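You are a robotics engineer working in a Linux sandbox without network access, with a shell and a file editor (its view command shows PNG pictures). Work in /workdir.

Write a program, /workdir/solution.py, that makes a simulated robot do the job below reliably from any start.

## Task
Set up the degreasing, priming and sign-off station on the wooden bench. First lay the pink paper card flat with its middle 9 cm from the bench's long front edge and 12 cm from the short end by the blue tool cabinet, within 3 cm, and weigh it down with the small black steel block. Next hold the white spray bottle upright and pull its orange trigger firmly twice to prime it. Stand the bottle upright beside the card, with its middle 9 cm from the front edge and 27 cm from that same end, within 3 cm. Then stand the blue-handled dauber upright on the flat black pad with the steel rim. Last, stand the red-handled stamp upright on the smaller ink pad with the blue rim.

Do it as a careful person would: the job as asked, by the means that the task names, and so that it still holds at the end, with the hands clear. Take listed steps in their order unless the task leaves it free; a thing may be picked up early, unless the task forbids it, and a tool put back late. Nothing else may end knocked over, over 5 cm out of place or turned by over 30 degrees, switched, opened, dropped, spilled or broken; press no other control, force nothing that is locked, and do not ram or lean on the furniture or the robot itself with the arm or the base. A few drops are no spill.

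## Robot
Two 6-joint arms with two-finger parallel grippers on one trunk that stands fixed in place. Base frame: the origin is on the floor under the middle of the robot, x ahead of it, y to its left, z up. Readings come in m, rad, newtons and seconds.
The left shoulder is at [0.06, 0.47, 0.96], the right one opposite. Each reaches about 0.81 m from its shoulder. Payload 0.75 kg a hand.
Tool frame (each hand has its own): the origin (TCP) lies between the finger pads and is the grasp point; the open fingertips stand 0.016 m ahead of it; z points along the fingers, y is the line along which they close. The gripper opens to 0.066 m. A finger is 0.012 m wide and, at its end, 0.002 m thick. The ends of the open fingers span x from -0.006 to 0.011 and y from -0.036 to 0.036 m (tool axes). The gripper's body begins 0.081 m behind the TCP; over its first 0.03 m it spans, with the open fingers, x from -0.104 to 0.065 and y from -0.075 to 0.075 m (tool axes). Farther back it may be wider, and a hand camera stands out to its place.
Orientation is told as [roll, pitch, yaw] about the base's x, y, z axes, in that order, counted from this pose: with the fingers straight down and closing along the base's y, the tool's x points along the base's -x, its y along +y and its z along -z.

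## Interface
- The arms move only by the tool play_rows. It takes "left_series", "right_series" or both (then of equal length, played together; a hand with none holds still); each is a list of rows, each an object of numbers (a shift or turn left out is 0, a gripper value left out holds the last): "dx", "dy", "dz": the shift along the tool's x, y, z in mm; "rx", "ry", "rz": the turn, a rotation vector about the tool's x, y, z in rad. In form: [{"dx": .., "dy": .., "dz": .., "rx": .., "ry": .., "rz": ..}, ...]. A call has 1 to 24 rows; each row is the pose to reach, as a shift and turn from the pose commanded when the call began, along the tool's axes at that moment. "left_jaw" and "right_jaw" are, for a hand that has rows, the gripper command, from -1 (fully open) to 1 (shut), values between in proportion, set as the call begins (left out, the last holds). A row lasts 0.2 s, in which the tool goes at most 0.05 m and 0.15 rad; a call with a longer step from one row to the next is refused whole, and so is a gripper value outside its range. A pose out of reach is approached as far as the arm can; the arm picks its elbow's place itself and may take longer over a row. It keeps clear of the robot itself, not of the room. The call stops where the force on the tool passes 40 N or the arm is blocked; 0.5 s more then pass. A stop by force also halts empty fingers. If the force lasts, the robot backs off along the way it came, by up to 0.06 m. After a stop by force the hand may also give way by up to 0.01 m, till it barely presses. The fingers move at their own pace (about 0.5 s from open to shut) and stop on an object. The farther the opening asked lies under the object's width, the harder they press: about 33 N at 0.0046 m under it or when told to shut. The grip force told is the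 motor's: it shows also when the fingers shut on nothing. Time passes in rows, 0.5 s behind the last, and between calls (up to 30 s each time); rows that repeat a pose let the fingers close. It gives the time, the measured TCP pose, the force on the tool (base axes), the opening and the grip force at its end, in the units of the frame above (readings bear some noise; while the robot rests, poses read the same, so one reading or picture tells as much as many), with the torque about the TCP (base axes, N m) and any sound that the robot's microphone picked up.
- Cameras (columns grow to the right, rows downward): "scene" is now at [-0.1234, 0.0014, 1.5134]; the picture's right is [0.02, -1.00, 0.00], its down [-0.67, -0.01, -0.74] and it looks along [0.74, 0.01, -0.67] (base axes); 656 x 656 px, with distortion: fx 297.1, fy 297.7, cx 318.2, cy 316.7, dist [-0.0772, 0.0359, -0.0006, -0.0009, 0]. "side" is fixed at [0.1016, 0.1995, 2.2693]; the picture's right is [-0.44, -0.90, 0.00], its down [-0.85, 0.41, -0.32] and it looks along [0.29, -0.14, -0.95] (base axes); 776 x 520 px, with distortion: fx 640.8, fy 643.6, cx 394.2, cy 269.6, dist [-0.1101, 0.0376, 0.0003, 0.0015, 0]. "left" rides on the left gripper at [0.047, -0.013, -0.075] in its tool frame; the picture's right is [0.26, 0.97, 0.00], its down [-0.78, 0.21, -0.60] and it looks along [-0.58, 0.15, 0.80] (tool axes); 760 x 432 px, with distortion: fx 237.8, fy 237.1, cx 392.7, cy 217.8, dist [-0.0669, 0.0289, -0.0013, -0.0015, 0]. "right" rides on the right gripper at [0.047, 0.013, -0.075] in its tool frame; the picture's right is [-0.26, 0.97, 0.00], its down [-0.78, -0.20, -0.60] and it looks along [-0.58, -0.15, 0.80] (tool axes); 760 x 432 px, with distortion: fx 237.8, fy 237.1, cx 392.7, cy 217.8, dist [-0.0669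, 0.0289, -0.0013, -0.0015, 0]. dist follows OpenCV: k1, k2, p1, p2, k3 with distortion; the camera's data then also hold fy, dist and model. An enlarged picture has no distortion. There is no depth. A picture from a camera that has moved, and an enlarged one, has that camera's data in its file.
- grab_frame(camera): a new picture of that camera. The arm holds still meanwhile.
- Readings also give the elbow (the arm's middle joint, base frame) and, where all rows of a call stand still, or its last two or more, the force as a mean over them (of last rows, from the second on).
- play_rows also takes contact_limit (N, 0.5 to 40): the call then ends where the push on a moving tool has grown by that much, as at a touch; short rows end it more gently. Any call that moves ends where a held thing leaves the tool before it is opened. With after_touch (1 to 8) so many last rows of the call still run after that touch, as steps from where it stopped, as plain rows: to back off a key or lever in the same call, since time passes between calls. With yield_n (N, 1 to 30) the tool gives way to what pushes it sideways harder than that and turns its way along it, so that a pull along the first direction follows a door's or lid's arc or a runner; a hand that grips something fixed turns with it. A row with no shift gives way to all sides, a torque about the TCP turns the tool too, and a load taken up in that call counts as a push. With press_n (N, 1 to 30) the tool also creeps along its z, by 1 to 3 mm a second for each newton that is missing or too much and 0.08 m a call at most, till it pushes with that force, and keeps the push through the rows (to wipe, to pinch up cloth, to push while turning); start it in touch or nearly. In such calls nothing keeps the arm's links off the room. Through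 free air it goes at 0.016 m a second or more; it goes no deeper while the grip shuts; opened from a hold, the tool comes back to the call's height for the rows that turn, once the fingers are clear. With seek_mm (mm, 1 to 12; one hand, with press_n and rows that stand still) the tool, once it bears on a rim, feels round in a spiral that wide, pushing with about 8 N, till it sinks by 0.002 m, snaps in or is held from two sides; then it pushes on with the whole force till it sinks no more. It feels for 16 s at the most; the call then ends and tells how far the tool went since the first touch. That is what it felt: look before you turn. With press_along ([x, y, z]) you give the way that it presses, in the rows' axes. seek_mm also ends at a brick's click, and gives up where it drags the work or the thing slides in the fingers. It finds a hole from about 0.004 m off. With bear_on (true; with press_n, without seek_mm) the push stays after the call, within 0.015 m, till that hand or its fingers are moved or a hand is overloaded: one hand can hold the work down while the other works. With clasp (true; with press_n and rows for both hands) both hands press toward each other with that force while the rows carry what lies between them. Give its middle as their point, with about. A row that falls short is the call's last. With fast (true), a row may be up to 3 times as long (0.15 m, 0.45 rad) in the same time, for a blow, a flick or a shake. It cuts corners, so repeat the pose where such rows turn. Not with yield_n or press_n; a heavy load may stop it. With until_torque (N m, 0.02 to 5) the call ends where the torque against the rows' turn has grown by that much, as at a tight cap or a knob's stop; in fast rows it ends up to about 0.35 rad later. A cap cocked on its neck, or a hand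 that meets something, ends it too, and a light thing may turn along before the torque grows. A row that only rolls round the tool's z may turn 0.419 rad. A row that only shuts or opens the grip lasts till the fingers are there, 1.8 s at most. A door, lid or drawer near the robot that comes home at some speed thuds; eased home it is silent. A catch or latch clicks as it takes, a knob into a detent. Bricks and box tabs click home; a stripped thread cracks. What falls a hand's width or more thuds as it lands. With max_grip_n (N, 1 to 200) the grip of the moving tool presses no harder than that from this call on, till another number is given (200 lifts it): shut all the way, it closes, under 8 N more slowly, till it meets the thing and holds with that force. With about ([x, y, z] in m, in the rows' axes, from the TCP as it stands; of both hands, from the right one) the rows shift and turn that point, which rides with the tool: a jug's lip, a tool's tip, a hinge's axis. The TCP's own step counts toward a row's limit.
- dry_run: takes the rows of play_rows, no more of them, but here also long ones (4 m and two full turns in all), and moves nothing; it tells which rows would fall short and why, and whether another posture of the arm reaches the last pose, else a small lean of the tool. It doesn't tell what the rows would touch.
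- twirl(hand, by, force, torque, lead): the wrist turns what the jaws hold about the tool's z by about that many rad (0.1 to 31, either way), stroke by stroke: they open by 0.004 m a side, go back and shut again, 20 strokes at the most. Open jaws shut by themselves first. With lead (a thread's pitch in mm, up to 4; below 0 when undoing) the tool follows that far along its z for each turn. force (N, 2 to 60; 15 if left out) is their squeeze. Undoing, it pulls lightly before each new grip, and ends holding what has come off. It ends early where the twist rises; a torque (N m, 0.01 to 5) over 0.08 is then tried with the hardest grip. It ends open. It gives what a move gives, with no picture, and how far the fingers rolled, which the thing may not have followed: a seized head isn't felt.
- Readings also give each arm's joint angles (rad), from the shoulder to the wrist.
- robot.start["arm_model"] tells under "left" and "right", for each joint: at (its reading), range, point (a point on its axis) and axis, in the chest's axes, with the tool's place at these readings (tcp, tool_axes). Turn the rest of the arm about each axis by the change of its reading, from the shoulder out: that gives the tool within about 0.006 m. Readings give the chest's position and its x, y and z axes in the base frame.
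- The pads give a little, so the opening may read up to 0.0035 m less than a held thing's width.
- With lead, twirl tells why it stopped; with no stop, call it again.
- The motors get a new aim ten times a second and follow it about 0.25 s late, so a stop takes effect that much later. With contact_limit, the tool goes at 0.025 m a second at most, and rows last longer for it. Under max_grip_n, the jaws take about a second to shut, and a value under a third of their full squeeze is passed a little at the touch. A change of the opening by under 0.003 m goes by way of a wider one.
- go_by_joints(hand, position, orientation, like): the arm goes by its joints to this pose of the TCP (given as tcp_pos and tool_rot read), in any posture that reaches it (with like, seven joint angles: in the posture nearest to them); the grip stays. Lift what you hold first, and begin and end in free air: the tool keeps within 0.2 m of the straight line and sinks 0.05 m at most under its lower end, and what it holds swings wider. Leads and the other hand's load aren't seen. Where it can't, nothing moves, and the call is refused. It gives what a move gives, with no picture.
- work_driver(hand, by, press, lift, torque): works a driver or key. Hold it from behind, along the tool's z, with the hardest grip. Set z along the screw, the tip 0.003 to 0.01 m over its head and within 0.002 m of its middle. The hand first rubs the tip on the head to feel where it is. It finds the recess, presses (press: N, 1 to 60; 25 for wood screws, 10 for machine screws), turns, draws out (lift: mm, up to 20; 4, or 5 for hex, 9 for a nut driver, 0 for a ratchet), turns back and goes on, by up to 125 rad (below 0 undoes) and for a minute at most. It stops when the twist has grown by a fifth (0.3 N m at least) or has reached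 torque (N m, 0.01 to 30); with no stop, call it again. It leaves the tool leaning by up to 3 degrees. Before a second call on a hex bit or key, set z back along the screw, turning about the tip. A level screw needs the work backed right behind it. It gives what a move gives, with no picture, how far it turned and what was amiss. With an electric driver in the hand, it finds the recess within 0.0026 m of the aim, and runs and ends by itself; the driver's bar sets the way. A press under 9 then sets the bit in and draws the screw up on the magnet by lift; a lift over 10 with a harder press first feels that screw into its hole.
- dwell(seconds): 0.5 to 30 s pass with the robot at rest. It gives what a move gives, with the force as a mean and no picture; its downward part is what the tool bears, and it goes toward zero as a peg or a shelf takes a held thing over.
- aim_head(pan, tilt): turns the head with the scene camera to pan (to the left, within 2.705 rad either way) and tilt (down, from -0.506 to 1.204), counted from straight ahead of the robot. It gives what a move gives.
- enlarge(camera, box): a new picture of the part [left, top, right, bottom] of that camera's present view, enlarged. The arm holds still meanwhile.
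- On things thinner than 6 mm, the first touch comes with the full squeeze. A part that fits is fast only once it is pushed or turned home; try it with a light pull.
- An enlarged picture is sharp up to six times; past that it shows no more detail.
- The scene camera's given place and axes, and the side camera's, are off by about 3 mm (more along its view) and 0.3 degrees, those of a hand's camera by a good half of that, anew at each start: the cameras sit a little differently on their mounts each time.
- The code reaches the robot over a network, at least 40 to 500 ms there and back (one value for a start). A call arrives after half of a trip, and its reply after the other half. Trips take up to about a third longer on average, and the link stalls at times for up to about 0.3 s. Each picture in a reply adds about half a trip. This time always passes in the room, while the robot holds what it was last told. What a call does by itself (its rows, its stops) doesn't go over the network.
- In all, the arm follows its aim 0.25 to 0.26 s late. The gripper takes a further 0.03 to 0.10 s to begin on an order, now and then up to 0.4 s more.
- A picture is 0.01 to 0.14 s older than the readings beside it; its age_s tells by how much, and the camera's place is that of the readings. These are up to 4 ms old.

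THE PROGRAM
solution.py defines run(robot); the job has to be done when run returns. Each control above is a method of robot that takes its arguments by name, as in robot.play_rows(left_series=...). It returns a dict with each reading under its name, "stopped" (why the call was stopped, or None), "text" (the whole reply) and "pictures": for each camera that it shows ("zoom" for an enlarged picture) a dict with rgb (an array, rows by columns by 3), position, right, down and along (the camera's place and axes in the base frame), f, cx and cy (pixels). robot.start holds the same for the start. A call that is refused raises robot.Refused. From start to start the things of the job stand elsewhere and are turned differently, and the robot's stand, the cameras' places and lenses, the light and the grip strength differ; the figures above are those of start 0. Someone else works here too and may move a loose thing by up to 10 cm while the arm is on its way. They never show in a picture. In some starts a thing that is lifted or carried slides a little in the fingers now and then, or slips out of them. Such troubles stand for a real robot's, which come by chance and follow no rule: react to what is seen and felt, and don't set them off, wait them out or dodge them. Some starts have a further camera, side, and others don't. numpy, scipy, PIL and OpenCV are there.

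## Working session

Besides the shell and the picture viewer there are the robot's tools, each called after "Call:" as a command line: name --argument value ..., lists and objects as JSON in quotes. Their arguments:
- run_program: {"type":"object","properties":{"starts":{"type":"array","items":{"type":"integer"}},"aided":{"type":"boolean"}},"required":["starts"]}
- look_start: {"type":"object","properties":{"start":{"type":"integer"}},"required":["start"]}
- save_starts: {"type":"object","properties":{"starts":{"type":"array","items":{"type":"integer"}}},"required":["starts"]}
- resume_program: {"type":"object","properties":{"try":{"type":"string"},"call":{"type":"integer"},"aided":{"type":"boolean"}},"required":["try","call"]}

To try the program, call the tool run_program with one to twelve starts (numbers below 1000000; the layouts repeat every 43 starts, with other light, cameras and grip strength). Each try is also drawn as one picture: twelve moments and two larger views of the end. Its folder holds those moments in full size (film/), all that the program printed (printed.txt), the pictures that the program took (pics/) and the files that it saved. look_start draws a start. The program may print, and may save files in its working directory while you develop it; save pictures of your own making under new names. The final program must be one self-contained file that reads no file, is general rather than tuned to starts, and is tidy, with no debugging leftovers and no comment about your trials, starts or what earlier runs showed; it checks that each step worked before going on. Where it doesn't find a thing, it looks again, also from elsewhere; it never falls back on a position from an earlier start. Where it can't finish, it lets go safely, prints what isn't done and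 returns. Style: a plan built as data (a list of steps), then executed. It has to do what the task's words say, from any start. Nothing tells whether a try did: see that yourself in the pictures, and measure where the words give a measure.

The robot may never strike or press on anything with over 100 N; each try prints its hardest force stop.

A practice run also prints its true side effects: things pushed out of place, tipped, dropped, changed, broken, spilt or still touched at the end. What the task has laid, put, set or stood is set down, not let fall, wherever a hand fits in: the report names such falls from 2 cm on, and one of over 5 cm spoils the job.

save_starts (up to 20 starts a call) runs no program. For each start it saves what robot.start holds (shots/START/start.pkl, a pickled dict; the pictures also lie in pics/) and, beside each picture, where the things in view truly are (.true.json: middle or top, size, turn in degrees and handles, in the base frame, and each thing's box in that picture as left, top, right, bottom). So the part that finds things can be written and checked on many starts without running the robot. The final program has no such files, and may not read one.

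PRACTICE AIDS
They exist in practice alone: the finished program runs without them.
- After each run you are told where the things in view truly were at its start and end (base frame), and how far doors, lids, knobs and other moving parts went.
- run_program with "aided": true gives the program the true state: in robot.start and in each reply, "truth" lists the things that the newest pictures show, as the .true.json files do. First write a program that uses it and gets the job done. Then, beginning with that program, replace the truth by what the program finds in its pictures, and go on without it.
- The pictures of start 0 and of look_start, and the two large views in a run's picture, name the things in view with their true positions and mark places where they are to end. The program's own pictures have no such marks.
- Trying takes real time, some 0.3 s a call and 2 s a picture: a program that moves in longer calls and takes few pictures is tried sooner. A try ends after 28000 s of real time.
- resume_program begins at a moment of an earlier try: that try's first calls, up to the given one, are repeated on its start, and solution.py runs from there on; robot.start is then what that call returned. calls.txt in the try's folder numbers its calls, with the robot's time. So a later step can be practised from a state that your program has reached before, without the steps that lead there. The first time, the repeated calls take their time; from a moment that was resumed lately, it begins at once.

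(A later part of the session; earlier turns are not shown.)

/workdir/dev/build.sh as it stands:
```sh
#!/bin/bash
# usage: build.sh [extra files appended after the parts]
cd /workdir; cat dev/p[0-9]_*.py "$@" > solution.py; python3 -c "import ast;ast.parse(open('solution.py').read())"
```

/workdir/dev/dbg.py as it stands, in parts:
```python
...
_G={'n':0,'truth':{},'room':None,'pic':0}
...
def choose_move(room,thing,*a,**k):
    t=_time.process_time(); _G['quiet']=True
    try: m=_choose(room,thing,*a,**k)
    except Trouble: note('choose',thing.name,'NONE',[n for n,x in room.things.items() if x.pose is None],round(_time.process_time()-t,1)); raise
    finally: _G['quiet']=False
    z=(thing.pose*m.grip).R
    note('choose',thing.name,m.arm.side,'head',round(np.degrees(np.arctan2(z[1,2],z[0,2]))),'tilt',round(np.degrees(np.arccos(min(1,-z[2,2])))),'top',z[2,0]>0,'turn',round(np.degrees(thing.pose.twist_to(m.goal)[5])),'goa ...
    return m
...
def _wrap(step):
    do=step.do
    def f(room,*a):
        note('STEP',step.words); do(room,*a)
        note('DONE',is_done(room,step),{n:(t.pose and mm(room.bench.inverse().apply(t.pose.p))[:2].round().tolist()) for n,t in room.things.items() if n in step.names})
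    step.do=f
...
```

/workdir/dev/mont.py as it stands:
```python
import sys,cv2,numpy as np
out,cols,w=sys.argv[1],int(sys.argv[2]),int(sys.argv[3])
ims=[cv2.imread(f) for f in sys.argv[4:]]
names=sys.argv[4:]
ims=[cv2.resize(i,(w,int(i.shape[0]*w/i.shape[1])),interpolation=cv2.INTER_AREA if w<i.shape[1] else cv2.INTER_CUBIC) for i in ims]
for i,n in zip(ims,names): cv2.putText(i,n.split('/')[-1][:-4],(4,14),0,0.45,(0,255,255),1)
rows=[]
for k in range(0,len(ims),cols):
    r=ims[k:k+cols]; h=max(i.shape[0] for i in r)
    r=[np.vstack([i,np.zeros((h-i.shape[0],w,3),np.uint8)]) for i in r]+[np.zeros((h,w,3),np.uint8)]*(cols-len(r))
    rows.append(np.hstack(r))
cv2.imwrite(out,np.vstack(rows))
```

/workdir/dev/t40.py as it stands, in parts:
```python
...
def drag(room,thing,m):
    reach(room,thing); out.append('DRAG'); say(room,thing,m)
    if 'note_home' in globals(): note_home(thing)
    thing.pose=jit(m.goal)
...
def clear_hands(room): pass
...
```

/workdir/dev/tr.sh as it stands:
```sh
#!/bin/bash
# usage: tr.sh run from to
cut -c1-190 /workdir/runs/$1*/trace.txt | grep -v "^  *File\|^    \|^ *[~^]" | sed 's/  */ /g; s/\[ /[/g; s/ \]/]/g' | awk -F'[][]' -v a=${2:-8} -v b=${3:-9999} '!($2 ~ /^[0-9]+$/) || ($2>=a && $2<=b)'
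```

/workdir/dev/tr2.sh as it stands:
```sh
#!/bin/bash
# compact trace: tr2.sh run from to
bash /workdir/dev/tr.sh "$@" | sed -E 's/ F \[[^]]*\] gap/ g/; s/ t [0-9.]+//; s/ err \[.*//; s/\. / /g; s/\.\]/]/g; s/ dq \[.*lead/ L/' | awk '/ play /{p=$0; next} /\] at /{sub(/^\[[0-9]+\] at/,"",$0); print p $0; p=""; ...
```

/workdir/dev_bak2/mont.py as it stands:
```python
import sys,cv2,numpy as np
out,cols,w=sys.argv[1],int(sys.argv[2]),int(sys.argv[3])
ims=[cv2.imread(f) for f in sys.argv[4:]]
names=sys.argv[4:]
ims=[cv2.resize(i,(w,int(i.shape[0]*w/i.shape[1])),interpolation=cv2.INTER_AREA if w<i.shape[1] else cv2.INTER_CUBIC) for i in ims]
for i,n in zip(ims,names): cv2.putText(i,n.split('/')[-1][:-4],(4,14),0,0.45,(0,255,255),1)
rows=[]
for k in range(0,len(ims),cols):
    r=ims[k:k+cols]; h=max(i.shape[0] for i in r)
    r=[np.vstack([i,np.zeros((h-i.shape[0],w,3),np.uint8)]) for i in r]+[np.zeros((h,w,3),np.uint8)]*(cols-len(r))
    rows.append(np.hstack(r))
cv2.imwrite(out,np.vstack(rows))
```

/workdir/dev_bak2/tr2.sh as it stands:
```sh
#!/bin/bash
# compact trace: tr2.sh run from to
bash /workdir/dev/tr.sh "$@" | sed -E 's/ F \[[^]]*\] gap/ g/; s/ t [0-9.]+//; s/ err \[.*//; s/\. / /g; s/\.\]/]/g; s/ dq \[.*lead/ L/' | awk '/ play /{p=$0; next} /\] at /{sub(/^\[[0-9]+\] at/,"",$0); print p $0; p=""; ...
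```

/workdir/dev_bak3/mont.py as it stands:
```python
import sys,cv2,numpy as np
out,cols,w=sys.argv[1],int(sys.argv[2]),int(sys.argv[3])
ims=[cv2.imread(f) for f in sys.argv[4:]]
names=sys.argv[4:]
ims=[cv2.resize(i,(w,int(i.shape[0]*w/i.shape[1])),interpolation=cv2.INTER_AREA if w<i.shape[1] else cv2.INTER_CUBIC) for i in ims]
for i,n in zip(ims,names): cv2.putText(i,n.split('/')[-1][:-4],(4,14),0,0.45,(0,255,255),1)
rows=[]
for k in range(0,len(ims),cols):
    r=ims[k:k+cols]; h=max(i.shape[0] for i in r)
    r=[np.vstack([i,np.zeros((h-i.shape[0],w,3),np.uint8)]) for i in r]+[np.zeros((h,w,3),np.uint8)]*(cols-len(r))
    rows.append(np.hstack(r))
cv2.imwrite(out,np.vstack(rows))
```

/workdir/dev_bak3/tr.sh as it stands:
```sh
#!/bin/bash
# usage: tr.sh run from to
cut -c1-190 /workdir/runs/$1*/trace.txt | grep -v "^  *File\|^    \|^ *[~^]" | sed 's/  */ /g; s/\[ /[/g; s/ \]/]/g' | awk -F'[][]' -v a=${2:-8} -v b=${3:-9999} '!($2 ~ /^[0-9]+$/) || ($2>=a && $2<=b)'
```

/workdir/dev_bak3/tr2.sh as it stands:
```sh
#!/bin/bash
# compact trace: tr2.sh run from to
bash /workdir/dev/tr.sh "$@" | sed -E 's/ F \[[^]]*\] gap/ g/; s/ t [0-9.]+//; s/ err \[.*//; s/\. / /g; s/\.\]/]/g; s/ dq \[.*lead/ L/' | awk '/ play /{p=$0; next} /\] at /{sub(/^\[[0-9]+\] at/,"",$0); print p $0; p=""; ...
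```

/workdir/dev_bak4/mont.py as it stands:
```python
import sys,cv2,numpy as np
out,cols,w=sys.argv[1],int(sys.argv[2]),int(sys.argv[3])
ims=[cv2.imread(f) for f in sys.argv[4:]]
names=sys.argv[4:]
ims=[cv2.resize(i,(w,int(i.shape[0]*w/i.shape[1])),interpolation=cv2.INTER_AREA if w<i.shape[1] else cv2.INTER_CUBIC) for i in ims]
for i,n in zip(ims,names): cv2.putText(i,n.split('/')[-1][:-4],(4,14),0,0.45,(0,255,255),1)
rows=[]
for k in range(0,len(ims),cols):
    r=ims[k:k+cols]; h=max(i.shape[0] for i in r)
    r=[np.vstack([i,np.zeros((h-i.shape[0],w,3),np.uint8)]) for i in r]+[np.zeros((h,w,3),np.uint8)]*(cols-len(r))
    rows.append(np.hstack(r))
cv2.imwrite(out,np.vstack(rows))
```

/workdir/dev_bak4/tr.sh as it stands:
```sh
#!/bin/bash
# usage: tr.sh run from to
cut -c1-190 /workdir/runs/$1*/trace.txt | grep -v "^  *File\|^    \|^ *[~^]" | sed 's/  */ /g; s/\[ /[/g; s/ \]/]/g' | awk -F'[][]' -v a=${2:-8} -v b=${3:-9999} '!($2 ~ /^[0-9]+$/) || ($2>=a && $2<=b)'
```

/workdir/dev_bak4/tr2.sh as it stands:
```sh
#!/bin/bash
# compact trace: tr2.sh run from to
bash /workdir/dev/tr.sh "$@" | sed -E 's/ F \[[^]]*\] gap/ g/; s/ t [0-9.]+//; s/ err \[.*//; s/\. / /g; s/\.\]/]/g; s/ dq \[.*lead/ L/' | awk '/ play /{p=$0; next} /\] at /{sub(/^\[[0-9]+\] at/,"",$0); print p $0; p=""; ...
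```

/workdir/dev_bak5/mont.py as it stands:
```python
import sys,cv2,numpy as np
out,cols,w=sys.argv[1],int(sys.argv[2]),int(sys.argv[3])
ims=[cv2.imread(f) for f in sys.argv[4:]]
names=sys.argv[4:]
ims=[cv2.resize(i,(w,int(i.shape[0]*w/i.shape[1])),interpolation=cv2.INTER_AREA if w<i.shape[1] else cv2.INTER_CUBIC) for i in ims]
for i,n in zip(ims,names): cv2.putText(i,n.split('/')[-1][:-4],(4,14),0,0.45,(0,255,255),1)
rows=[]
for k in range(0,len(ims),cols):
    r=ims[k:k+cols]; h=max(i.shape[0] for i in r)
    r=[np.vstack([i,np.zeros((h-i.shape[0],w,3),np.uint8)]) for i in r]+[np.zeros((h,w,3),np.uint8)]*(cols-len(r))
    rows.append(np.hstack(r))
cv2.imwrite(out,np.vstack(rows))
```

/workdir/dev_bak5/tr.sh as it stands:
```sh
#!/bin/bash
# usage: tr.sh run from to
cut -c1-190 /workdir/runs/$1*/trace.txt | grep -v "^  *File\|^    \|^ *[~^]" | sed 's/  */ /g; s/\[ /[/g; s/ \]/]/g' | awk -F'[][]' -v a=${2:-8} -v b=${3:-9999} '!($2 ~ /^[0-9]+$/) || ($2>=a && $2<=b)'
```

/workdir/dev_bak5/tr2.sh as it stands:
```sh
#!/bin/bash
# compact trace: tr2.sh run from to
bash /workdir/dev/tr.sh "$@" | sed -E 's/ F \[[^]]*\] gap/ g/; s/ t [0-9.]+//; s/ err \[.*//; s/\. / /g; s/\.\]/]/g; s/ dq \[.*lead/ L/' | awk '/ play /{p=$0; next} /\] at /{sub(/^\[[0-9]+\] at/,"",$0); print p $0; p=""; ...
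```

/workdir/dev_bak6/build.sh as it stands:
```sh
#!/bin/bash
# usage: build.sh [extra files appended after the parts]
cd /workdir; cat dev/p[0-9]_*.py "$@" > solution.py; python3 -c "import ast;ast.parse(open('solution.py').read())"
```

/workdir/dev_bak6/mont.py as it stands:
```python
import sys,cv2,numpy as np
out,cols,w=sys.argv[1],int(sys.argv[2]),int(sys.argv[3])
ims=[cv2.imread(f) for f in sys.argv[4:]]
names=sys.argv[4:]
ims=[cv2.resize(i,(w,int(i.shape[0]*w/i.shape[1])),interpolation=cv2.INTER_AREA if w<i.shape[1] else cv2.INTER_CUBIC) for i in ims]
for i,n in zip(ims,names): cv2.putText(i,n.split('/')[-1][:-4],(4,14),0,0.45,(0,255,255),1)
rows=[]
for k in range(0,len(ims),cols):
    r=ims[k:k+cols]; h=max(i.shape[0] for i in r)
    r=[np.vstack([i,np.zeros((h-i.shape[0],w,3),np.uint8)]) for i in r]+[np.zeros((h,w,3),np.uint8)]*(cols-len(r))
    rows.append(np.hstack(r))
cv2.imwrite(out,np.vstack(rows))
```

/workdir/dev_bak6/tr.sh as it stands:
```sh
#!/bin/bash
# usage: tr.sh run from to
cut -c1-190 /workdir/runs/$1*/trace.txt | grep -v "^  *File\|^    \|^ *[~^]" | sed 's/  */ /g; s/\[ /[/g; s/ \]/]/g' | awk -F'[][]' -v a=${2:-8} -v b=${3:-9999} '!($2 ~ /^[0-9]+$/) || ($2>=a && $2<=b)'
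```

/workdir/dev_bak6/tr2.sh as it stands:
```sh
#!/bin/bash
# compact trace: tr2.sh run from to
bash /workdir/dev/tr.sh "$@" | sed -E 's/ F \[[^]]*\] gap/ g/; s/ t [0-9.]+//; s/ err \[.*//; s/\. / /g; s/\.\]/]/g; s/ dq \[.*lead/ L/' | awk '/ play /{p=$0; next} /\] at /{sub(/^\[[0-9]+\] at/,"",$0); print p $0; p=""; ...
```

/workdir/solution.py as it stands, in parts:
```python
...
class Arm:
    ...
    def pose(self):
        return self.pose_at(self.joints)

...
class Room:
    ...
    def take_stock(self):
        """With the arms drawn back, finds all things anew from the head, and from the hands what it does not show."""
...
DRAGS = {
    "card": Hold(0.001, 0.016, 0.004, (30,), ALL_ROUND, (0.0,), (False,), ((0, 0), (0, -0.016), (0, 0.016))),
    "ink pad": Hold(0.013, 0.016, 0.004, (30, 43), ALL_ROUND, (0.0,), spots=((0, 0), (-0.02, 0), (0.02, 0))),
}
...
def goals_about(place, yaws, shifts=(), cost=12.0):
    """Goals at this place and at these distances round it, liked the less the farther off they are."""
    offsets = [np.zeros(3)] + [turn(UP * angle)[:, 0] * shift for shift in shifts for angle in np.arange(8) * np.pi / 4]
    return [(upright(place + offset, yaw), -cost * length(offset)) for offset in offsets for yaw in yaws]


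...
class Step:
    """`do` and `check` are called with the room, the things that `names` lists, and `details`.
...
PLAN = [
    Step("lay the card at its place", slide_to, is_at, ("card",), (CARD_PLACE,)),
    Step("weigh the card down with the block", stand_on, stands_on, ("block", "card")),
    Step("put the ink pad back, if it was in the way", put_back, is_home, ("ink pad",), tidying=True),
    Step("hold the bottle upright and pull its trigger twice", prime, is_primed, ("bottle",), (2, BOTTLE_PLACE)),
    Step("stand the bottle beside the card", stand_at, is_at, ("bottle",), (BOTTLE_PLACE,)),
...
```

View /workdir/runs/041_start219/film.png

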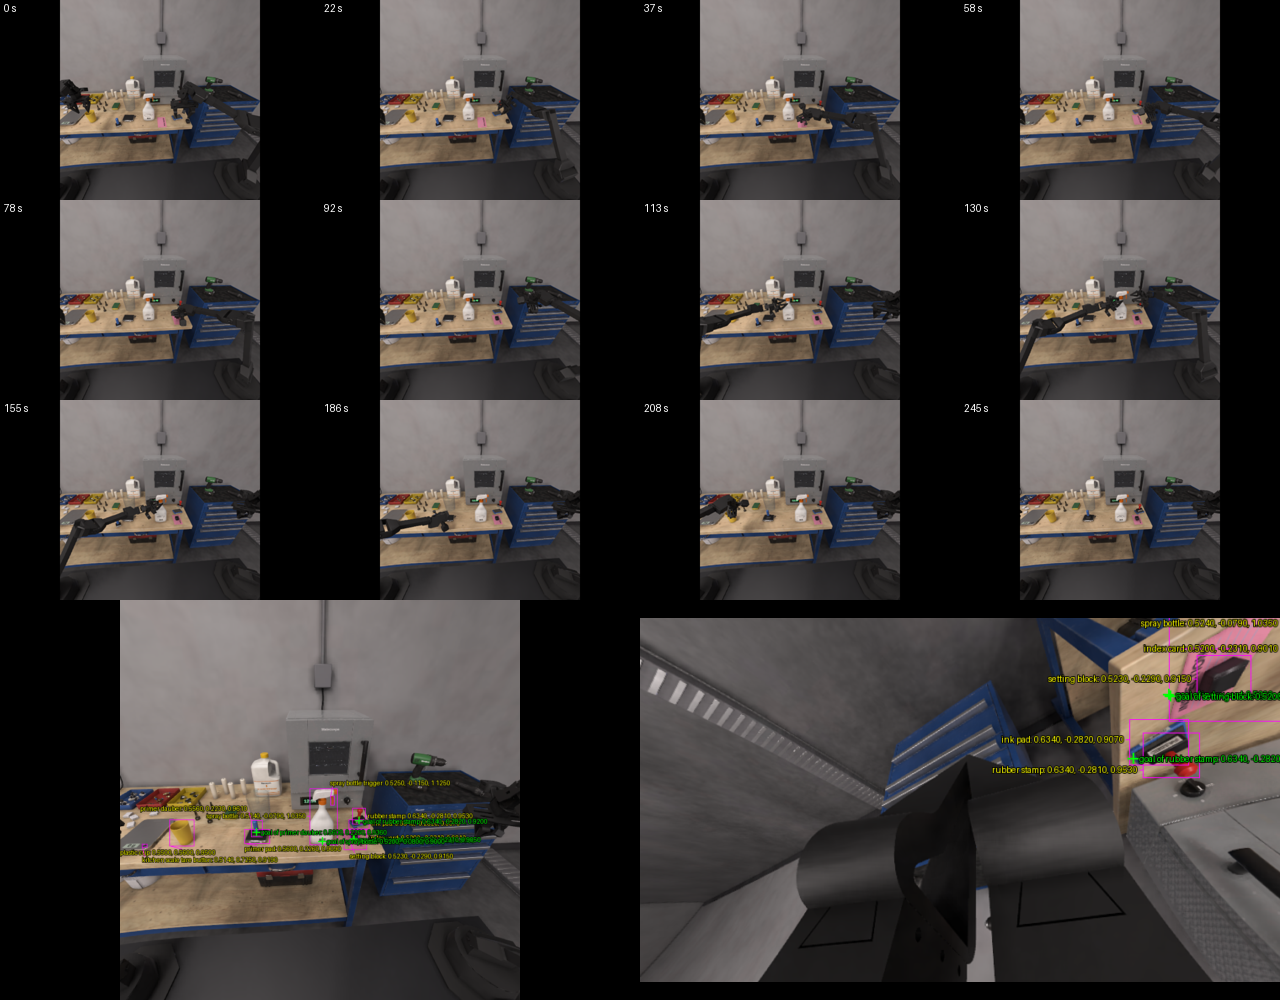

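```bash
cd /workdir; cat runs/041_start219/printed.txt; ls runs/041_start219/pics/*.png | tail -9; python3 dev/mont.py m.png 2 640 $(ls runs/041_start219/pics/*_right.png | tail -4); cut -c1-3 /tmp/mc_a.txt /tmp/mc_b.txt | sort | uniq -c; grep -h "BAD" /tmp/mc_a.txt /tmp/mc_b.txt | cut -c1-420
```

```text
Planning anew: the ink pad is not where it was.
Setback: the stamp slipped out of the hand.
Setback: the right arm was stopped: stopped in row 1 (right hand): the held thing left the tool; the commanded pose is now the measured one.
All steps are done.
runs/041_start219/pics/144_right.png
runs/041_start219/pics/147_right.png
runs/041_start219/pics/149_right.png
runs/041_start219/pics/153_right.png
runs/041_start219/pics/155_right.png
runs/041_start219/pics/161_zoom.png
runs/041_start219/pics/162_zoom.png
runs/041_start219/pics/163_zoom.png
runs/041_start219/pics/164_zoom.png
      4 BAD
    273 ok 
BAD 33 32 4 56s DRAG | card r h7 t30b (90,120) | bloc r h-34 t15T (89,118) | bott l h-93 t90T (90,278) | <dauber to [249. 779.]> ['dauber', 'stamp'] {'no spot was found to set the dauber aside': 4} 
BAD 24 33 -1 26s DRAG | card r h10 t30b (90,120) | bloc r h-4 t30T (91,117) | bott l h-71 t90T (90,278) | daub l h75 t45T (97,525) | <stamp to [221. 258.]> ['stamp'] {'no spot was found to set the stamp aside': 4} 
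BAD 9 34 -1 80s stam r h-50 t52T (200,180) | DRAG | card r h-19 t30b (84,126) | bloc r h0 t0b (85,130) | bott l h-77 t90T (73,338) | bott r h85 t90T (90,270) | daub l h60 t45T (72,591) | <stamp to [174. 234.]> ['stamp'] {'no spot was found to set the stamp aside': 4} 
BAD 2 35 -1 13s DRAG | card r h-31 t30b (90,120) | bloc r h-3 t30T (91,121) | bott l h-94 t80T (91,278) | daub l h84 t15T (99,557) | <ink pad to [219. 323.]> ['stamp'] {'no spot was found to set the stamp aside': 4} 
```

View /workdir/m.png

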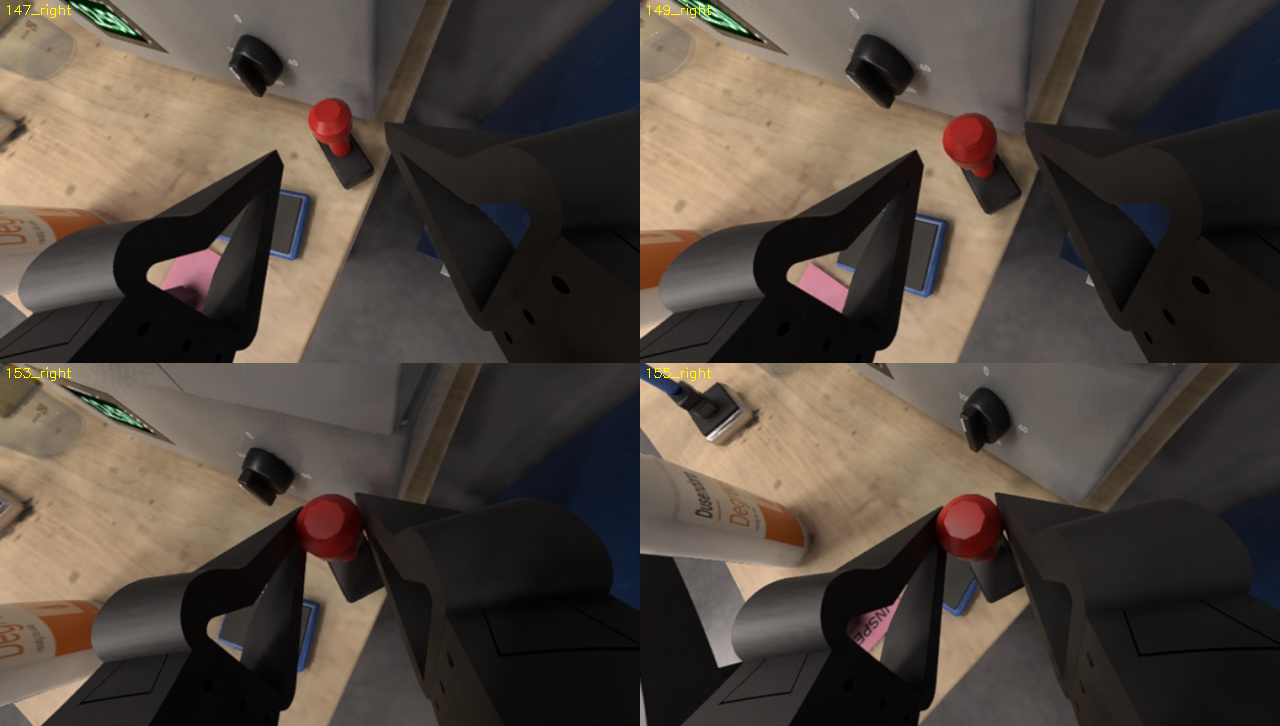

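```bash
cd /workdir; cp solution.py /tmp/clean_041.py; cat > dev/x8.py <<'EOF'

def _away(room, pad):
    place = pad.pose.p + np.array([0.055, 0.025, 0.0])
    drag(room, pad, choose_move(room, pad, goals_about(place, [pad.pose.yaw], (0.01, 0.02)), DRAGS))
    pad.home = None; _G['away'] = True
    clear_hands(room); room.take_stock()
_st = Step("test: pad away", _away, lambda room, pad: _G.get('away', False), ("ink pad",)); _wrap(_st)
PLAN.insert(0, _st)
_next=next_step
def next_step(room):
    s=_next(room); room.finished=room.finished[1:]; return s
EOF
bash dev/build.sh dev/dbg.py dev/x8.py; cut -c1-3 /tmp/mc_a.txt /tmp/mc_b.txt | sort | uniq -c; pgrep -f t40.py
```

```text
      4 BAD
    273 ok 
11674
```

Call:
run_program --starts '[4,47,90,133,5,38]' --aided true

```text
start 4: the program ran to its end; ended at 292 s after 182 calls; force stops 0; side effects: ink pad was pushed out of place; picture: runs/042_start4/film.png
truly, at the start (base frame, m): index card middle [0.498, -0.083, 0.901], turned -180.0 degrees; fitting bench top top [0.78, 0.85, 0.9], turned -90.0 degrees; setting block middle [0.48, -0.32, 0.912], turned -180.0 degrees; spray bottle middle [0.549, 0.03, 1.035], turned 90.0 degrees; spray bottle trigger middle [0.549, -0.006, 1.125], turned to -0.0 degrees (shut 0.0, open 20.0); primer dauber middle [0.477, 0.299, 0.942], turned -64.0 degrees; primer pad middle [0.56, 0.226, 0.909], turned -93.0 degrees; rubber stamp middle [0.721, -0.313, 0.939], turned -128.0 degrees; ink pad middle [0.548, -0.237, 0.907], turned -78.0 degrees
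truly, at the end (base frame, m): index card middle [0.504, -0.23, 0.901], turned 179.0 degrees; fitting bench top top [0.78, 0.85, 0.9], turned -90.0 degrees; setting block middle [0.507, -0.228, 0.915], turned -179.0 degrees; spray bottle middle [0.512, -0.071, 1.035], turned 95.0 degrees; spray bottle trigger middle [0.515, -0.108, 1.125], turned to -0.0 degrees (shut 0.0, open 20.0); primer dauber middle [0.555, 0.223, 0.961], turned -87.0 degrees; primer pad middle [0.56, 0.226, 0.909], turned -93.0 degrees; rubber stamp middle [0.61, -0.213, 0.953], turned -91.0 degrees; ink pad middle [0.608, -0.212, 0.907], turned -78.0 degrees; plastic cup middle [0.55, 0.56, 0.95], turned -180.0 degrees; kitchen scale tare button middle [0.514, 0.725, 0.919], slid to -0.0 (shut 0.0, open 0.002)
truly, parts that move: spray bottle trigger turns from 0 (shut) to 20 (open) degrees: -0 at the start, -0 to 20 on the way, -0 at the end; kitchen scale tare button slides from 0 (shut) to 2 (open) mm: -0 at the start, -0 to -0 on the way, -0 at the end; warming oven heat dial turns from 0 (shut) to 270 (open) degrees: -0 at the start, -0 to -0 on the way, -0 at the end; warming oven door turns from 0 (shut) to 110 (open) degrees: 0 at the start, 0 to 0 on the way, 0 at the end; right fitting bench drawer slides from 0 (shut) to 465 (open) mm: 0 at the start, 0 to 0 on the way, 0 at the end
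All steps are done.

start 47: the program ran to its end; ended at 395 s after 225 calls; force stops 0; side effects: none; picture: runs/042_start47/film.png
truly, at the start (base frame, m): index card middle [0.498, -0.083, 0.901], turned -180.0 degrees; fitting bench top top [0.78, 0.85, 0.9], turned -90.0 degrees; setting block middle [0.48, -0.32, 0.912], turned -180.0 degrees; spray bottle middle [0.549, 0.03, 1.035], turned 90.0 degrees; spray bottle trigger middle [0.549, -0.006, 1.125], turned to -0.0 degrees (shut 0.0, open 20.0); primer dauber middle [0.477, 0.299, 0.942], turned -64.0 degrees; primer pad middle [0.56, 0.226, 0.909], turned -93.0 degrees; rubber stamp middle [0.721, -0.313, 0.939], turned -128.0 degrees; ink pad middle [0.548, -0.237, 0.907], turned -78.0 degrees; plastic cup middle [0.55, 0.56, 0.95], turned -180.0 degrees; kitchen scale tare button middle [0.514, 0.725, 0.919], slid to -0.0 (shut 0.0, open 0.002); adhesive nozzle middle [0.69, 0.505, 0.93], turned -180.0 degrees; adhesive nozzle middle [0.72, 0.585, 0.93], turned -180.0 degrees; sponge middle [0.75, 0.4, 0.916]; measuring jug middle [0.73, 0.24, 0.972], turned 20.0 degrees; kitchen scale middle [0.6, 0.78, 0.909], turned -90.0 degrees
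truly, at the end (base frame, m): index card middle [0.503, -0.23, 0.901], turned 179.0 degrees; fitting bench top top [0.78, 0.85, 0.9], turned -90.0 degrees; setting block middle [0.489, -0.23, 0.915], turned 119.0 degrees; spray bottle middle [0.519, -0.074, 1.035], turned 90.0 degrees; spray bottle trigger middle [0.519, -0.111, 1.125], turned to -0.0 degrees (shut 0.0, open 20.0); primer dauber middle [0.557, 0.225, 0.961], turned -90.0 degrees; primer pad middle [0.56, 0.226, 0.909], turned -93.0 degrees; rubber stamp middle [0.594, -0.235, 0.954], turned -92.0 degrees; ink pad middle [0.591, -0.236, 0.908], turned -89.0 degrees; plastic cup middle [0.55, 0.56, 0.95], turned -180.0 degrees; kitchen scale tare button middle [0.514, 0.725, 0.919], slid to -0.0 (shut 0.0, open 0.002)
truly, parts that move: spray bottle trigger turns from 0 (shut) to 20 (open) degrees: -0 at the start, -0 to 20 on the way, -0 at the end; kitchen scale tare button slides from 0 (shut) to 2 (open) mm: -0 at the start, -0 to -0 on the way, -0 at the end; warming oven heat dial turns from 0 (shut) to 270 (open) degrees: -0 at the start, -0 to -0 on the way, -0 at the end; warming oven door turns from 0 (shut) to 110 (open) degrees: 0 at the start, 0 to 0 on the way, 0 at the end; right fitting bench drawer slides from 0 (shut) to 465 (open) mm: 0 at the start, 0 to 0 on the way, 0 at the end
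All steps are done.

start 90: the program ran to its end; ended at 473 s after 297 calls; force stops 2, the hardest at 40 N; side effects: none; picture: runs/042_start90/film.png
truly, at the start (base frame, m): index card middle [0.498, -0.083, 0.901], turned -180.0 degrees; fitting bench top top [0.78, 0.85, 0.9], turned -90.0 degrees; setting block middle [0.48, -0.32, 0.912], turned -180.0 degrees; spray bottle middle [0.549, 0.03, 1.035], turned 90.0 degrees; spray bottle trigger middle [0.549, -0.006, 1.125], turned to -0.0 degrees (shut 0.0, open 20.0); primer dauber middle [0.477, 0.299, 0.942], turned -64.0 degrees; primer pad middle [0.56, 0.226, 0.909], turned -93.0 degrees; rubber stamp middle [0.721, -0.313, 0.939], turned -128.0 degrees; ink pad middle [0.548, -0.237, 0.907], turned -78.0 degrees
truly, at the end (base frame, m): index card middle [0.503, -0.229, 0.901], turned 179.0 degrees; fitting bench top top [0.78, 0.85, 0.9], turned -90.0 degrees; setting block middle [0.49, -0.23, 0.915], turned 122.0 degrees; spray bottle middle [0.519, -0.073, 1.035], turned 90.0 degrees; spray bottle trigger middle [0.519, -0.109, 1.125], turned to -0.0 degrees (shut 0.0, open 20.0); primer dauber middle [0.558, 0.221, 0.961], turned -72.0 degrees; primer pad middle [0.56, 0.226, 0.909], turned -93.0 degrees; rubber stamp middle [0.599, -0.234, 0.954], turned -75.0 degrees; ink pad middle [0.592, -0.235, 0.908], turned -88.0 degrees; plastic cup middle [0.55, 0.56, 0.95], turned -180.0 degrees; kitchen scale tare button middle [0.514, 0.725, 0.919], slid to -0.0 (shut 0.0, open 0.002)
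truly, parts that move: spray bottle trigger turns from 0 (shut) to 20 (open) degrees: -0 at the start, -0 to 20 on the way, -0 at the end; kitchen scale tare button slides from 0 (shut) to 2 (open) mm: -0 at the start, -0 to -0 on the way, -0 at the end; warming oven heat dial turns from 0 (shut) to 270 (open) degrees: -0 at the start, -0 to -0 on the way, -0 at the end; warming oven door turns from 0 (shut) to 110 (open) degrees: 0 at the start, 0 to 0 on the way, 0 at the end; right fitting bench drawer slides from 0 (shut) to 465 (open) mm: 0 at the start, 0 to 0 on the way, 0 at the end
Setback: the bottle has slid down in the fingers.
Setback: the stamp slipped out of the hand.
Setback: the right arm was stopped: stopped in row 2 (right hand): the force on the tool passed its limit at 40 N (the readings are from after the stop); the commanded pose is now the measured one.
Setback: the right arm was stopped: stopped in row 2 (right hand): the force on the tool passed its limit at 40 N (the readings are from after the stop); the commanded pose is now the measured one.
All steps are done.

start 133: the program ran to its end; ended at 273 s after 169 calls; force stops 0; side effects: ink pad was pushed out of place; picture: runs/042_start133/film.png
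truly, at the start (base frame, m): index card middle [0.498, -0.083, 0.901], turned 180.0 degrees; fitting bench top top [0.78, 0.85, 0.9], turned -90.0 degrees; setting block middle [0.48, -0.32, 0.912], turned 180.0 degrees; spray bottle middle [0.549, 0.03, 1.035], turned 90.0 degrees; spray bottle trigger middle [0.549, -0.006, 1.125], turned to -0.0 degrees (shut 0.0, open 20.0); primer dauber middle [0.477, 0.299, 0.942], turned -64.0 degrees; primer pad middle [0.56, 0.226, 0.909], turned -93.0 degrees; rubber stamp middle [0.721, -0.313, 0.939], turned -128.0 degrees; ink pad middle [0.548, -0.237, 0.907], turned -78.0 degrees
truly, at the end (base frame, m): index card middle [0.521, -0.229, 0.901], turned 179.0 degrees; fitting bench top top [0.78, 0.85, 0.9], turned -90.0 degrees; setting block middle [0.523, -0.228, 0.915], turned 180.0 degrees; spray bottle middle [0.517, -0.065, 1.035], turned 93.0 degrees; spray bottle trigger middle [0.519, -0.102, 1.125], turned to -0.0 degrees (shut 0.0, open 20.0); primer dauber middle [0.557, 0.219, 0.961], turned -101.0 degrees; primer pad middle [0.56, 0.226, 0.909], turned -93.0 degrees; rubber stamp middle [0.667, -0.265, 0.953], turned -105.0 degrees; ink pad middle [0.664, -0.263, 0.907], turned -72.0 degrees; plastic cup middle [0.55, 0.56, 0.95], turned 180.0 degrees; kitchen scale tare button middle [0.514, 0.725, 0.919], slid to -0.0 (shut 0.0, open 0.002)
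truly, parts that move: spray bottle trigger turns from 0 (shut) to 20 (open) degrees: -0 at the start, -0 to 20 on the way, -0 at the end; kitchen scale tare button slides from 0 (shut) to 2 (open) mm: -0 at the start, -0 to -0 on the way, -0 at the end; warming oven heat dial turns from 0 (shut) to 270 (open) degrees: -0 at the start, -0 to -0 on the way, -0 at the end; warming oven door turns from 0 (shut) to 110 (open) degrees: 0 at the start, 0 to 0 on the way, 0 at the end; right fitting bench drawer slides from 0 (shut) to 465 (open) mm: 0 at the start, 0 to 0 on the way, 0 at the end
Planning anew: the ink pad is not where it was.
Planning anew: the ink pad is not where it was.
All steps are done.

start 5: the program ran to its end; ended at 380 s after 247 calls; force stops 0; side effects: none; picture: runs/042_start5/film.png
truly, at the start (base frame, m): index card middle [0.507, -0.148, 0.901], turned 180.0 degrees; fitting bench top top [0.78, 0.8, 0.9], turned -90.0 degrees; setting block middle [0.48, -0.37, 0.912], turned 180.0 degrees; spray bottle middle [0.468, 0.069, 1.035], turned 90.0 degrees; spray bottle trigger middle [0.468, 0.033, 1.125], turned to -0.0 degrees (shut 0.0, open 20.0); primer dauber middle [0.581, 0.343, 0.942], turned 39.0 degrees; primer pad middle [0.54, 0.21, 0.909], turned -69.0 degrees; rubber stamp middle [0.713, -0.347, 0.939], turned 36.0 degrees; ink pad middle [0.55, -0.285, 0.907], turned 73.0 degrees
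truly, at the end (base frame, m): index card middle [0.506, -0.282, 0.901], turned 180.0 degrees; fitting bench top top [0.78, 0.8, 0.9], turned -90.0 degrees; setting block middle [0.491, -0.284, 0.915], turned -122.0 degrees; spray bottle middle [0.525, -0.144, 1.035], turned 93.0 degrees; spray bottle trigger middle [0.527, -0.181, 1.125], turned to -0.0 degrees (shut 0.0, open 20.0); primer dauber middle [0.537, 0.208, 0.961], turned -34.0 degrees; primer pad middle [0.54, 0.21, 0.909], turned -69.0 degrees; rubber stamp middle [0.591, -0.28, 0.954], turned 70.0 degrees; ink pad middle [0.59, -0.28, 0.908], turned 84.0 degrees; plastic cup middle [0.55, 0.51, 0.95], turned 180.0 degrees; kitchen scale tare button middle [0.514, 0.675, 0.919], slid to -0.0 (shut 0.0, open 0.002)
truly, parts that move: spray bottle trigger turns from 0 (shut) to 20 (open) degrees: -0 at the start, -0 to 20 on the way, -0 at the end; kitchen scale tare button slides from 0 (shut) to 2 (open) mm: -0 at the start, -0 to -0 on the way, -0 at the end; warming oven heat dial turns from 0 (shut) to 270 (open) degrees: -0 at the start, -0 to -0 on the way, -0 at the end; warming oven door turns from 0 (shut) to 110 (open) degrees: 0 at the start, 0 to 0 on the way, 0 at the end; right fitting bench drawer slides from 0 (shut) to 465 (open) mm: 0 at the start, 0 to 0 on the way, 0 at the end
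All steps are done.

start 38: the program ran to its end; ended at 351 s after 215 calls; force stops 0; side effects: none; picture: runs/042_start38/film.png
truly, at the start (base frame, m): index card middle [0.509, -0.088, 0.901], turned -180.0 degrees; fitting bench top top [0.78, 0.85, 0.9], turned -90.0 degrees; setting block middle [0.48, -0.32, 0.912], turned -180.0 degrees; spray bottle middle [0.505, 0.026, 1.035], turned 90.0 degrees; spray bottle trigger middle [0.505, -0.01, 1.125], turned to -0.0 degrees (shut 0.0, open 20.0); primer dauber middle [0.487, 0.31, 0.942], turned -64.0 degrees; primer pad middle [0.513, 0.168, 0.909], turned 114.0 degrees; rubber stamp middle [0.566, -0.299, 0.939], turned -94.0 degrees; ink pad middle [0.542, -0.2, 0.907], turned 17.0 degrees; plastic cup middle [0.55, 0.56, 0.95], turned -180.0 degrees; kitchen scale tare button middle [0.514, 0.725, 0.919], slid to -0.0 (shut 0.0, open 0.002)
truly, at the end (base frame, m): index card middle [0.507, -0.224, 0.901], turned -179.0 degrees; fitting bench top top [0.78, 0.85, 0.9], turned -90.0 degrees; setting block middle [0.499, -0.232, 0.915], turned 121.0 degrees; spray bottle middle [0.514, -0.069, 1.035], turned 87.0 degrees; spray bottle trigger middle [0.512, -0.106, 1.125], turned to -0.0 degrees (shut 0.0, open 20.0); primer dauber middle [0.511, 0.168, 0.961], turned -64.0 degrees; primer pad middle [0.513, 0.168, 0.909], turned 114.0 degrees; rubber stamp middle [0.545, -0.155, 0.954], turned -34.0 degrees; ink pad middle [0.546, -0.158, 0.908], turned -4.0 degrees; plastic cup middle [0.55, 0.56, 0.95], turned -180.0 degrees; kitchen scale tare button middle [0.514, 0.725, 0.919], slid to -0.0 (shut 0.0, open 0.002)
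truly, parts that move: spray bottle trigger turns from 0 (shut) to 20 (open) degrees: -0 at the start, -0 to 20 on the way, -0 at the end; kitchen scale tare button slides from 0 (shut) to 2 (open) mm: -0 at the start, -0 to -0 on the way, -0 at the end; warming oven heat dial turns from 0 (shut) to 270 (open) degrees: -0 at the start, -0 to -0 on the way, -0 at the end; warming oven door turns from 0 (shut) to 110 (open) degrees: 0 at the start, 0 to 0 on the way, 0 at the end; right fitting bench drawer slides from 0 (shut) to 465 (open) mm: 0 at the start, 0 to 0 on the way, 0 at the end
Planning anew: the ink pad is not where it was.
All steps are done.
```

```bash
cd /workdir; cp /tmp/clean_041.py solution.py; for s in 4 133 47 5; do echo "== $s"; bash dev/tr.sh 042_start$s/ | grep "choose ink pad\|TROUBLE\|DONE.*ink pad\|search ink" | cut -c1-130 | head -12; done; echo == 90; bash dev/tr.sh 042_start90 | grep -n "STEP\|TROUBLE\|choose" | cut -c1-150 | tail -22
```

```text
== 4
== 133
== 47
== 5
== 90
150:[85] choose block right head -3 tilt 30 top True turn -57 goal [57.2 120.9 1.] lift 26.0 0.5
194:[108] STEP put the ink pad back, if it was in the way
195:[108] choose ink pad right head 72 tilt 38 top True turn 21 goal [158.1 112.5 0.] lift 26.0 0.3
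235:[129] STEP hold the bottle upright and pull its trigger twice
236:[129] choose bottle left head -68 tilt 90 top True turn 0 goal [89.7 278. 0.] lift 24.0 0.3
270:[151] TROUBLE the bottle has slid down in the fingers
285:[163] STEP hold the bottle upright and pull its trigger twice
286:[163] choose bottle left head -61 tilt 90 top True turn 0 goal [90.2 278. 0.] lift 24.0 0.4
342:[197] STEP stand the bottle beside the card
349:[201] STEP stand the dauber on the primer pad
350:[201] choose dauber left head 10 tilt 30 top True turn -10 goal [126.2 572.4 19.] lift 26.0 1.1
390:[222] STEP stand the stamp on the ink pad
391:[222] choose stamp right head 30 tilt 60 top True turn 42 goal [163.3 113.5 13.] lift 26.0 2.2
416:[236] TROUBLE the stamp slipped out of the hand
423:[242] STEP stand the stamp on the ink pad
424:[242] choose stamp right head 32 tilt 60 top True turn 10 goal [162.9 112.9 13.] lift 26.0 1.2
442:[251] TROUBLE the right arm was stopped: stopped in row 2 (right hand): the force on the tool passed its limit at 40 N (the readings are from afte
447:[257] STEP stand the stamp on the ink pad
448:[257] choose stamp right head 41 tilt 52 top True turn 11 goal [162.8 113.1 13.] lift 26.0 1.0
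463:[264] TROUBLE the right arm was stopped: stopped in row 2 (right hand): the force on the tool passed its limit at 40 N (the readings are from afte
469:[271] STEP stand the stamp on the ink pad
470:[271] choose stamp right head 30 tilt 60 top True turn 22 goal [162.8 113.1 13.] lift 26.0 0.7cut: '/workdir/runs/042_start4/*/trace.txt': No such file or directory
cut: '/workdir/runs/042_start133/*/trace.txt': No such file or directory
cut: '/workdir/runs/042_start47/*/trace.txt': No such file or directory
cut: '/workdir/runs/042_start5/*/trace.txt': No such file or directory
```

```bash
cd /workdir; for s in 4 133 47 5; do echo "== $s"; grep "choose ink pad\|TROUBLE\|DONE.*ink pad\|search ink" runs/042_start$s/trace.txt | sed 's/  */ /g' | cut -c1-130 | head -10; done; echo == 90; bash dev/tr2.sh 042_start90 228 280
```

```text
== 4
[7] choose ink pad right head 1 tilt 30 top True turn 0 goal [173.2 137. 0. ] lift 0.0 0.7
[31] DONE True {'ink pad': [179.0, 137.0]}
[177] DONE True {'stamp': [180.0, 137.0], 'ink pad': [179.0, 137.0]}
== 133
[7] choose ink pad right head 2 tilt 30 top True turn 0 goal [172. 136. 0.] lift 0.0 0.7
[17] search ink pad head None true (array([ 607., -287., 907.]), 0)
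[17] search ink pad hand [ 593.9 -271.9 900. ] true (array([ 607., -287., 907.]), 0)
[17] TROUBLE the ink pad is not where it was
[17] choose ink pad right head 38 tilt 30 top True turn 0 goal [217.6 97.6 0. ] lift 0.0 0.6
[21] TROUBLE the ink pad is not where it was
[21] choose ink pad right head -2 tilt 30 top True turn 0 goal [229.8 87.3 0. ] lift 0.0 0.5
[42] DONE True {'ink pad': [233.0, 84.0]}
[164] DONE True {'stamp': [234.0, 85.0], 'ink pad': [233.0, 84.0]}
== 47
[7] choose ink pad right head 2 tilt 30 top True turn 0 goal [172. 136.1 0. ] lift 0.0 0.7
[31] DONE True {'ink pad': [175.0, 138.0]}
[31] choose ink pad NONE [] 0.0
[31] TROUBLE no spot was found to set the ink pad aside
[31] choose ink pad right head 1 tilt 30 top True turn 0 goal [140. 120. 0.] lift 0.0 0.6
[45] choose ink pad right head 102 tilt 30 top True turn -29 goal [200. 180. 0.] lift 26.0 0.1
[109] choose ink pad right head 74 tilt 38 top True turn 18 goal [156.9 111.1 0. ] lift 26.0 0.4
[134] DONE True {'ink pad': [158.0, 113.0]}
[220] DONE True {'stamp': [162.0, 115.0], 'ink pad': [158.0, 113.0]}
== 5
[7] choose ink pad right head 4 tilt 30 top True turn 0 goal [175.5 140.3 0. ] lift 0.0 0.7
[34] DONE True {'ink pad': [176.0, 140.0]}
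[34] choose ink pad right head 73 tilt 30 top True turn -29 goal [240. 260. 0.] lift 26.0 0.1
[97] choose ink pad right head 43 tilt 30 top True turn 41 goal [160.5 115.2 0. ] lift 26.0 0.3
[124] DONE True {'ink pad': [159.0, 121.0]}
[242] DONE True {'stamp': [161.0, 124.0], 'ink pad': [159.0, 121.0]}
== 90
[228] play r 3 g 0.0544 0.1  [676.8 -340.3 89.9] miss [0.5 -3 -1.5] [-0.3 0.2 0.1] L [2 6 -9 -6 -14 -4]
[229] look right fix [-0.2 0.2 0.6] [-0.1 -0.1 0.1]
[229] hand stamp seen (0.83, 1.0) moved [-0.1 0.4] 2 true [-1.7 1.2]
[230] play r 3 g 0.0544 0.0  [701.9 -322.1 74.6] miss [0.7 1.2 -0.3] [0.2 0.2 -0.1] L [6 2 -4 -3 -6 -4]
[231] look right fix [-0.1 0.3 -0.1] [-0 0 0]
[231] hand stamp seen (0.85, 1.0) moved [0.3 0.4] 2 true [-1.3 1.6]
[232] play r 2 g 0.0544 0.0  [716.6 -313.4 65] miss [-0.5 -0.1 0.6] [-0 -0.2 -0.1] L [5 6 -11 -13 -1 7]
[234] play r 4 g 0.0254 32.6  [717.1 -310.5 102.5] miss [-0.6 1.1 -1.2] [0.2 0.1 -0.3] L [1 -45 -7 -11 2 -4]
[235] look right fix [-0.1 -0.3 -0.2] [0 0.1 -0]
[235] slid 0.0 z 37.6 true (38.0, 1, array([-1.7, 0.5]))
[236] play r 3 g 0.0 25.7 stopped in row 1 (right hand): the held thing left the tool; the commanded pose is now the measured one {'stopped in row 1 (right hand
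[236] TROUBLE the stamp slipped out of the hand
[237] play r 6 g 0.0 25.9  [671.6 -338.7 139.5] miss [-1.7 -0.5 4.4] [-0 -0.3 0.1] L [-2 -24 4 5 2 -3]
[238] play r 22 g 0.0 25.9  [267.2 -531.9 243.6] miss [-0.8 -1.1 -0.6] [0.5 -0.9 -0.4] L [20 9 -8 -23 15 7]
[242] head stamp seen (0.72, 0.82) moved [9.8 0.5] 26 true [-0 0.5]
[242] head dauber seen (0.75, 0.58) moved [5.3 3.4] 9 true [3.5 3.8]
[242] STEP stand the stamp on the ink pad
[242] choose stamp right head 32 tilt 60 top True turn 10 goal [162.9 112.9 13] lift 26.0 1.2
[244] play r 22 g 0.0541 0.0  [660.8 -335.3 104.1] miss [2.7 14.1 -5.3] [0.3 0.6 1.4] L [5 10 0 4 -9 4]
[245] look right fix [0.4 -0.2 0.1] [0.1 0 -0.2]
[245] hand stamp seen (0.83, 0.96) moved [-1.4 0.9] 1 true [-1.4 1.4]
[246] play r 3 g 0.0541 0.1  [682 -333 90] miss [-1.8 -0.1 -1.4] [-0.2 0 -0.1] L [4 15 -11 -10 -3 12]
[247] look right fix [-0.1 0 -0.4] [-0.1 0 0.1]
[247] hand stamp seen (0.83, 1.0) moved [-0.5 0] 1 true [-1.9 1.4]
[248] play r 3 g 0.0541 0.2  [706.1 -317.5 75.7] miss [-1.2 0.1 0.8] [-0.2 -0 0.3] L [5 20 -15 -8 2 15]
[249] look right fix [-0.1 -0.1 0.2] [-0.1 -0 0]
[249] hand stamp seen (0.85, 1.0) moved [0.7 0] 0 true [-1.2 1.4]
[250] play r 2 g 0.0531 0.1  [722.3 -309.8 65.9] miss [-0.8 -2.4 1.5] [0.1 0.2 -0.2] L [8 25 -18 -1 -11 5]
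[251] play r 2 g 0.0551 0.1 stopped in row 2 (right hand): the force on the tool passed its limit at 40 N (the readings are from after the stop); the commanded [721.9 -30
[251] TROUBLE the right arm was stopped: stopped in row 2 (right hand): the force on the tool passed its limit at 40 N (the readings are from after the stop); the command
[252] play r 6 g 0.0531 0.0  [678.6 -339 100.6] miss [-0.4 -0.6 4.5] [0.3 -0.6 -0.1] L [-2 -25 3 -10 8 8]
[253] play r 22 g 0.0531 0.1  [263.9 -530.5 241.6] miss [-4.2 0.3 -2.9] [0 -0.9 -1.4] L [1 23 -26 -18 25 -14]
[257] STEP stand the stamp on the ink pad
[257] choose stamp right head 41 tilt 52 top True turn 11 goal [162.8 113.1 13] lift 26.0 1.0
[258] play r 20 g 0.0531 0.0  [656.9 -369.6 131.2] miss [3.8 1.6 -7.6] [-0.8 0.1 1.5] L [6 19 -16 -5 1 17]
[259] look right fix [0.4 0.7 0.6] [0.2 0 0]
[259] hand stamp seen (0.83, 1.0) moved [-1.4 0.9] 3 true [-1.8 1.5]
[260] play r 5 g 0.0531 0.1  [694.8 -337.1 98.7] miss [2.4 0.6 0.5] [-0.3 -0.2 -0.6] L [2 16 -8 -1 12 -0]
[261] look right fix [0.1 -0.1 -0.1] [-0.1 -0 0]
[261] hand stamp seen (0.85, 1.0) moved [0 -0.5] 2 true [-1.8 1]
[262] play r 3 g 0.0531 0.0  [710.5 -321.4 78.3] miss [-1 -0.9 0.5] [-0 0.2 0.6] L [5 14 -1 9 4 -2]
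[263] look right fix [0.2 0.1 -0.3] [-0 0 -0]
[263] hand stamp seen (0.88, 1.0) moved [0.3 0.3] -1 true [-1.4 1.3]
[264] play r 2 g 0.0535 0.1 stopped in row 2 (right hand): the force on the tool passed its limit at 40 N (the readings are from after the stop); the commanded  [721 -311
[264] TROUBLE the right arm was stopped: stopped in row 2 (right hand): the force on the tool passed its limit at 40 N (the readings are from after the stop); the command
[265] play r 6 g 0.0512 0.0  [688.7 -344.8 105.3] miss [0.4 1.1 1.8] [-0.1 -0.2 -0.2] L [-6 -32 10 10 7 -11]
[267] play r 11 g 0.0512 0.1  [267.4 -529 248] miss [-1.5 1.9 2.6] [0.4 -0.2 -0.4] L [-4 17 -8 -12 7 -13]
[271] STEP stand the stamp on the ink pad
[271] choose stamp right head 30 tilt 60 top True turn 22 goal [162.8 113.1 13] lift 26.0 0.7
[272] play r 22 g 0.0512 0.0  [637.8 -360.8 118.7] miss [3.8 -0.1 -5.7] [-0.7 -0 0.4] L [3 22 -12 -5 -1 14]
[273] look right fix [-0.2 -0.4 0.2] [0.1 0 -0.2]
[273] hand stamp seen (0.83, 0.98) moved [-0.5 1.3] 0 true [-1.1 1.8]
[274] play r 6 g 0.0512 0.0  [683.7 -330 89.6] miss [1 0.5 -1.8] [-0.5 -0.1 0.2] L [1 16 -7 -10 0 18]
[275] look right fix [-0.3 0.1 -0.6] [-0.1 0 0.1]
[275] hand stamp seen (0.83, 1.0) moved [-0.7 -0.7] 1 true [-1.8 1.1]
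[276] play r 3 g 0.0512 0.0  [706 -317.6 75] miss [-0.9 -0.5 0.1] [0.1 0.2 -0.4] L [0 20 -13 -2 12 5]
[277] look right fix [-0 0 0.6] [-0.1 -0.1 0.1]
[277] hand stamp seen (0.85, 1.0) moved [0.8 0.8] 0 true [-1 1.9]
[278] play r 2 g 0.0512 0.0  [723.2 -306.7 63.8] miss [-0.1 0.1 -0.6] [-0.2 0.1 -0.2] L [-1 20 -13 12 15 -9]
[280] play r 4 g 0.0257 33.2  [724.1 -306.5 99.6] miss [0.4 -1.2 -2.9] [-0.3 0.2 -0.4] L [-0 -34 -9 -0 12 7]
```

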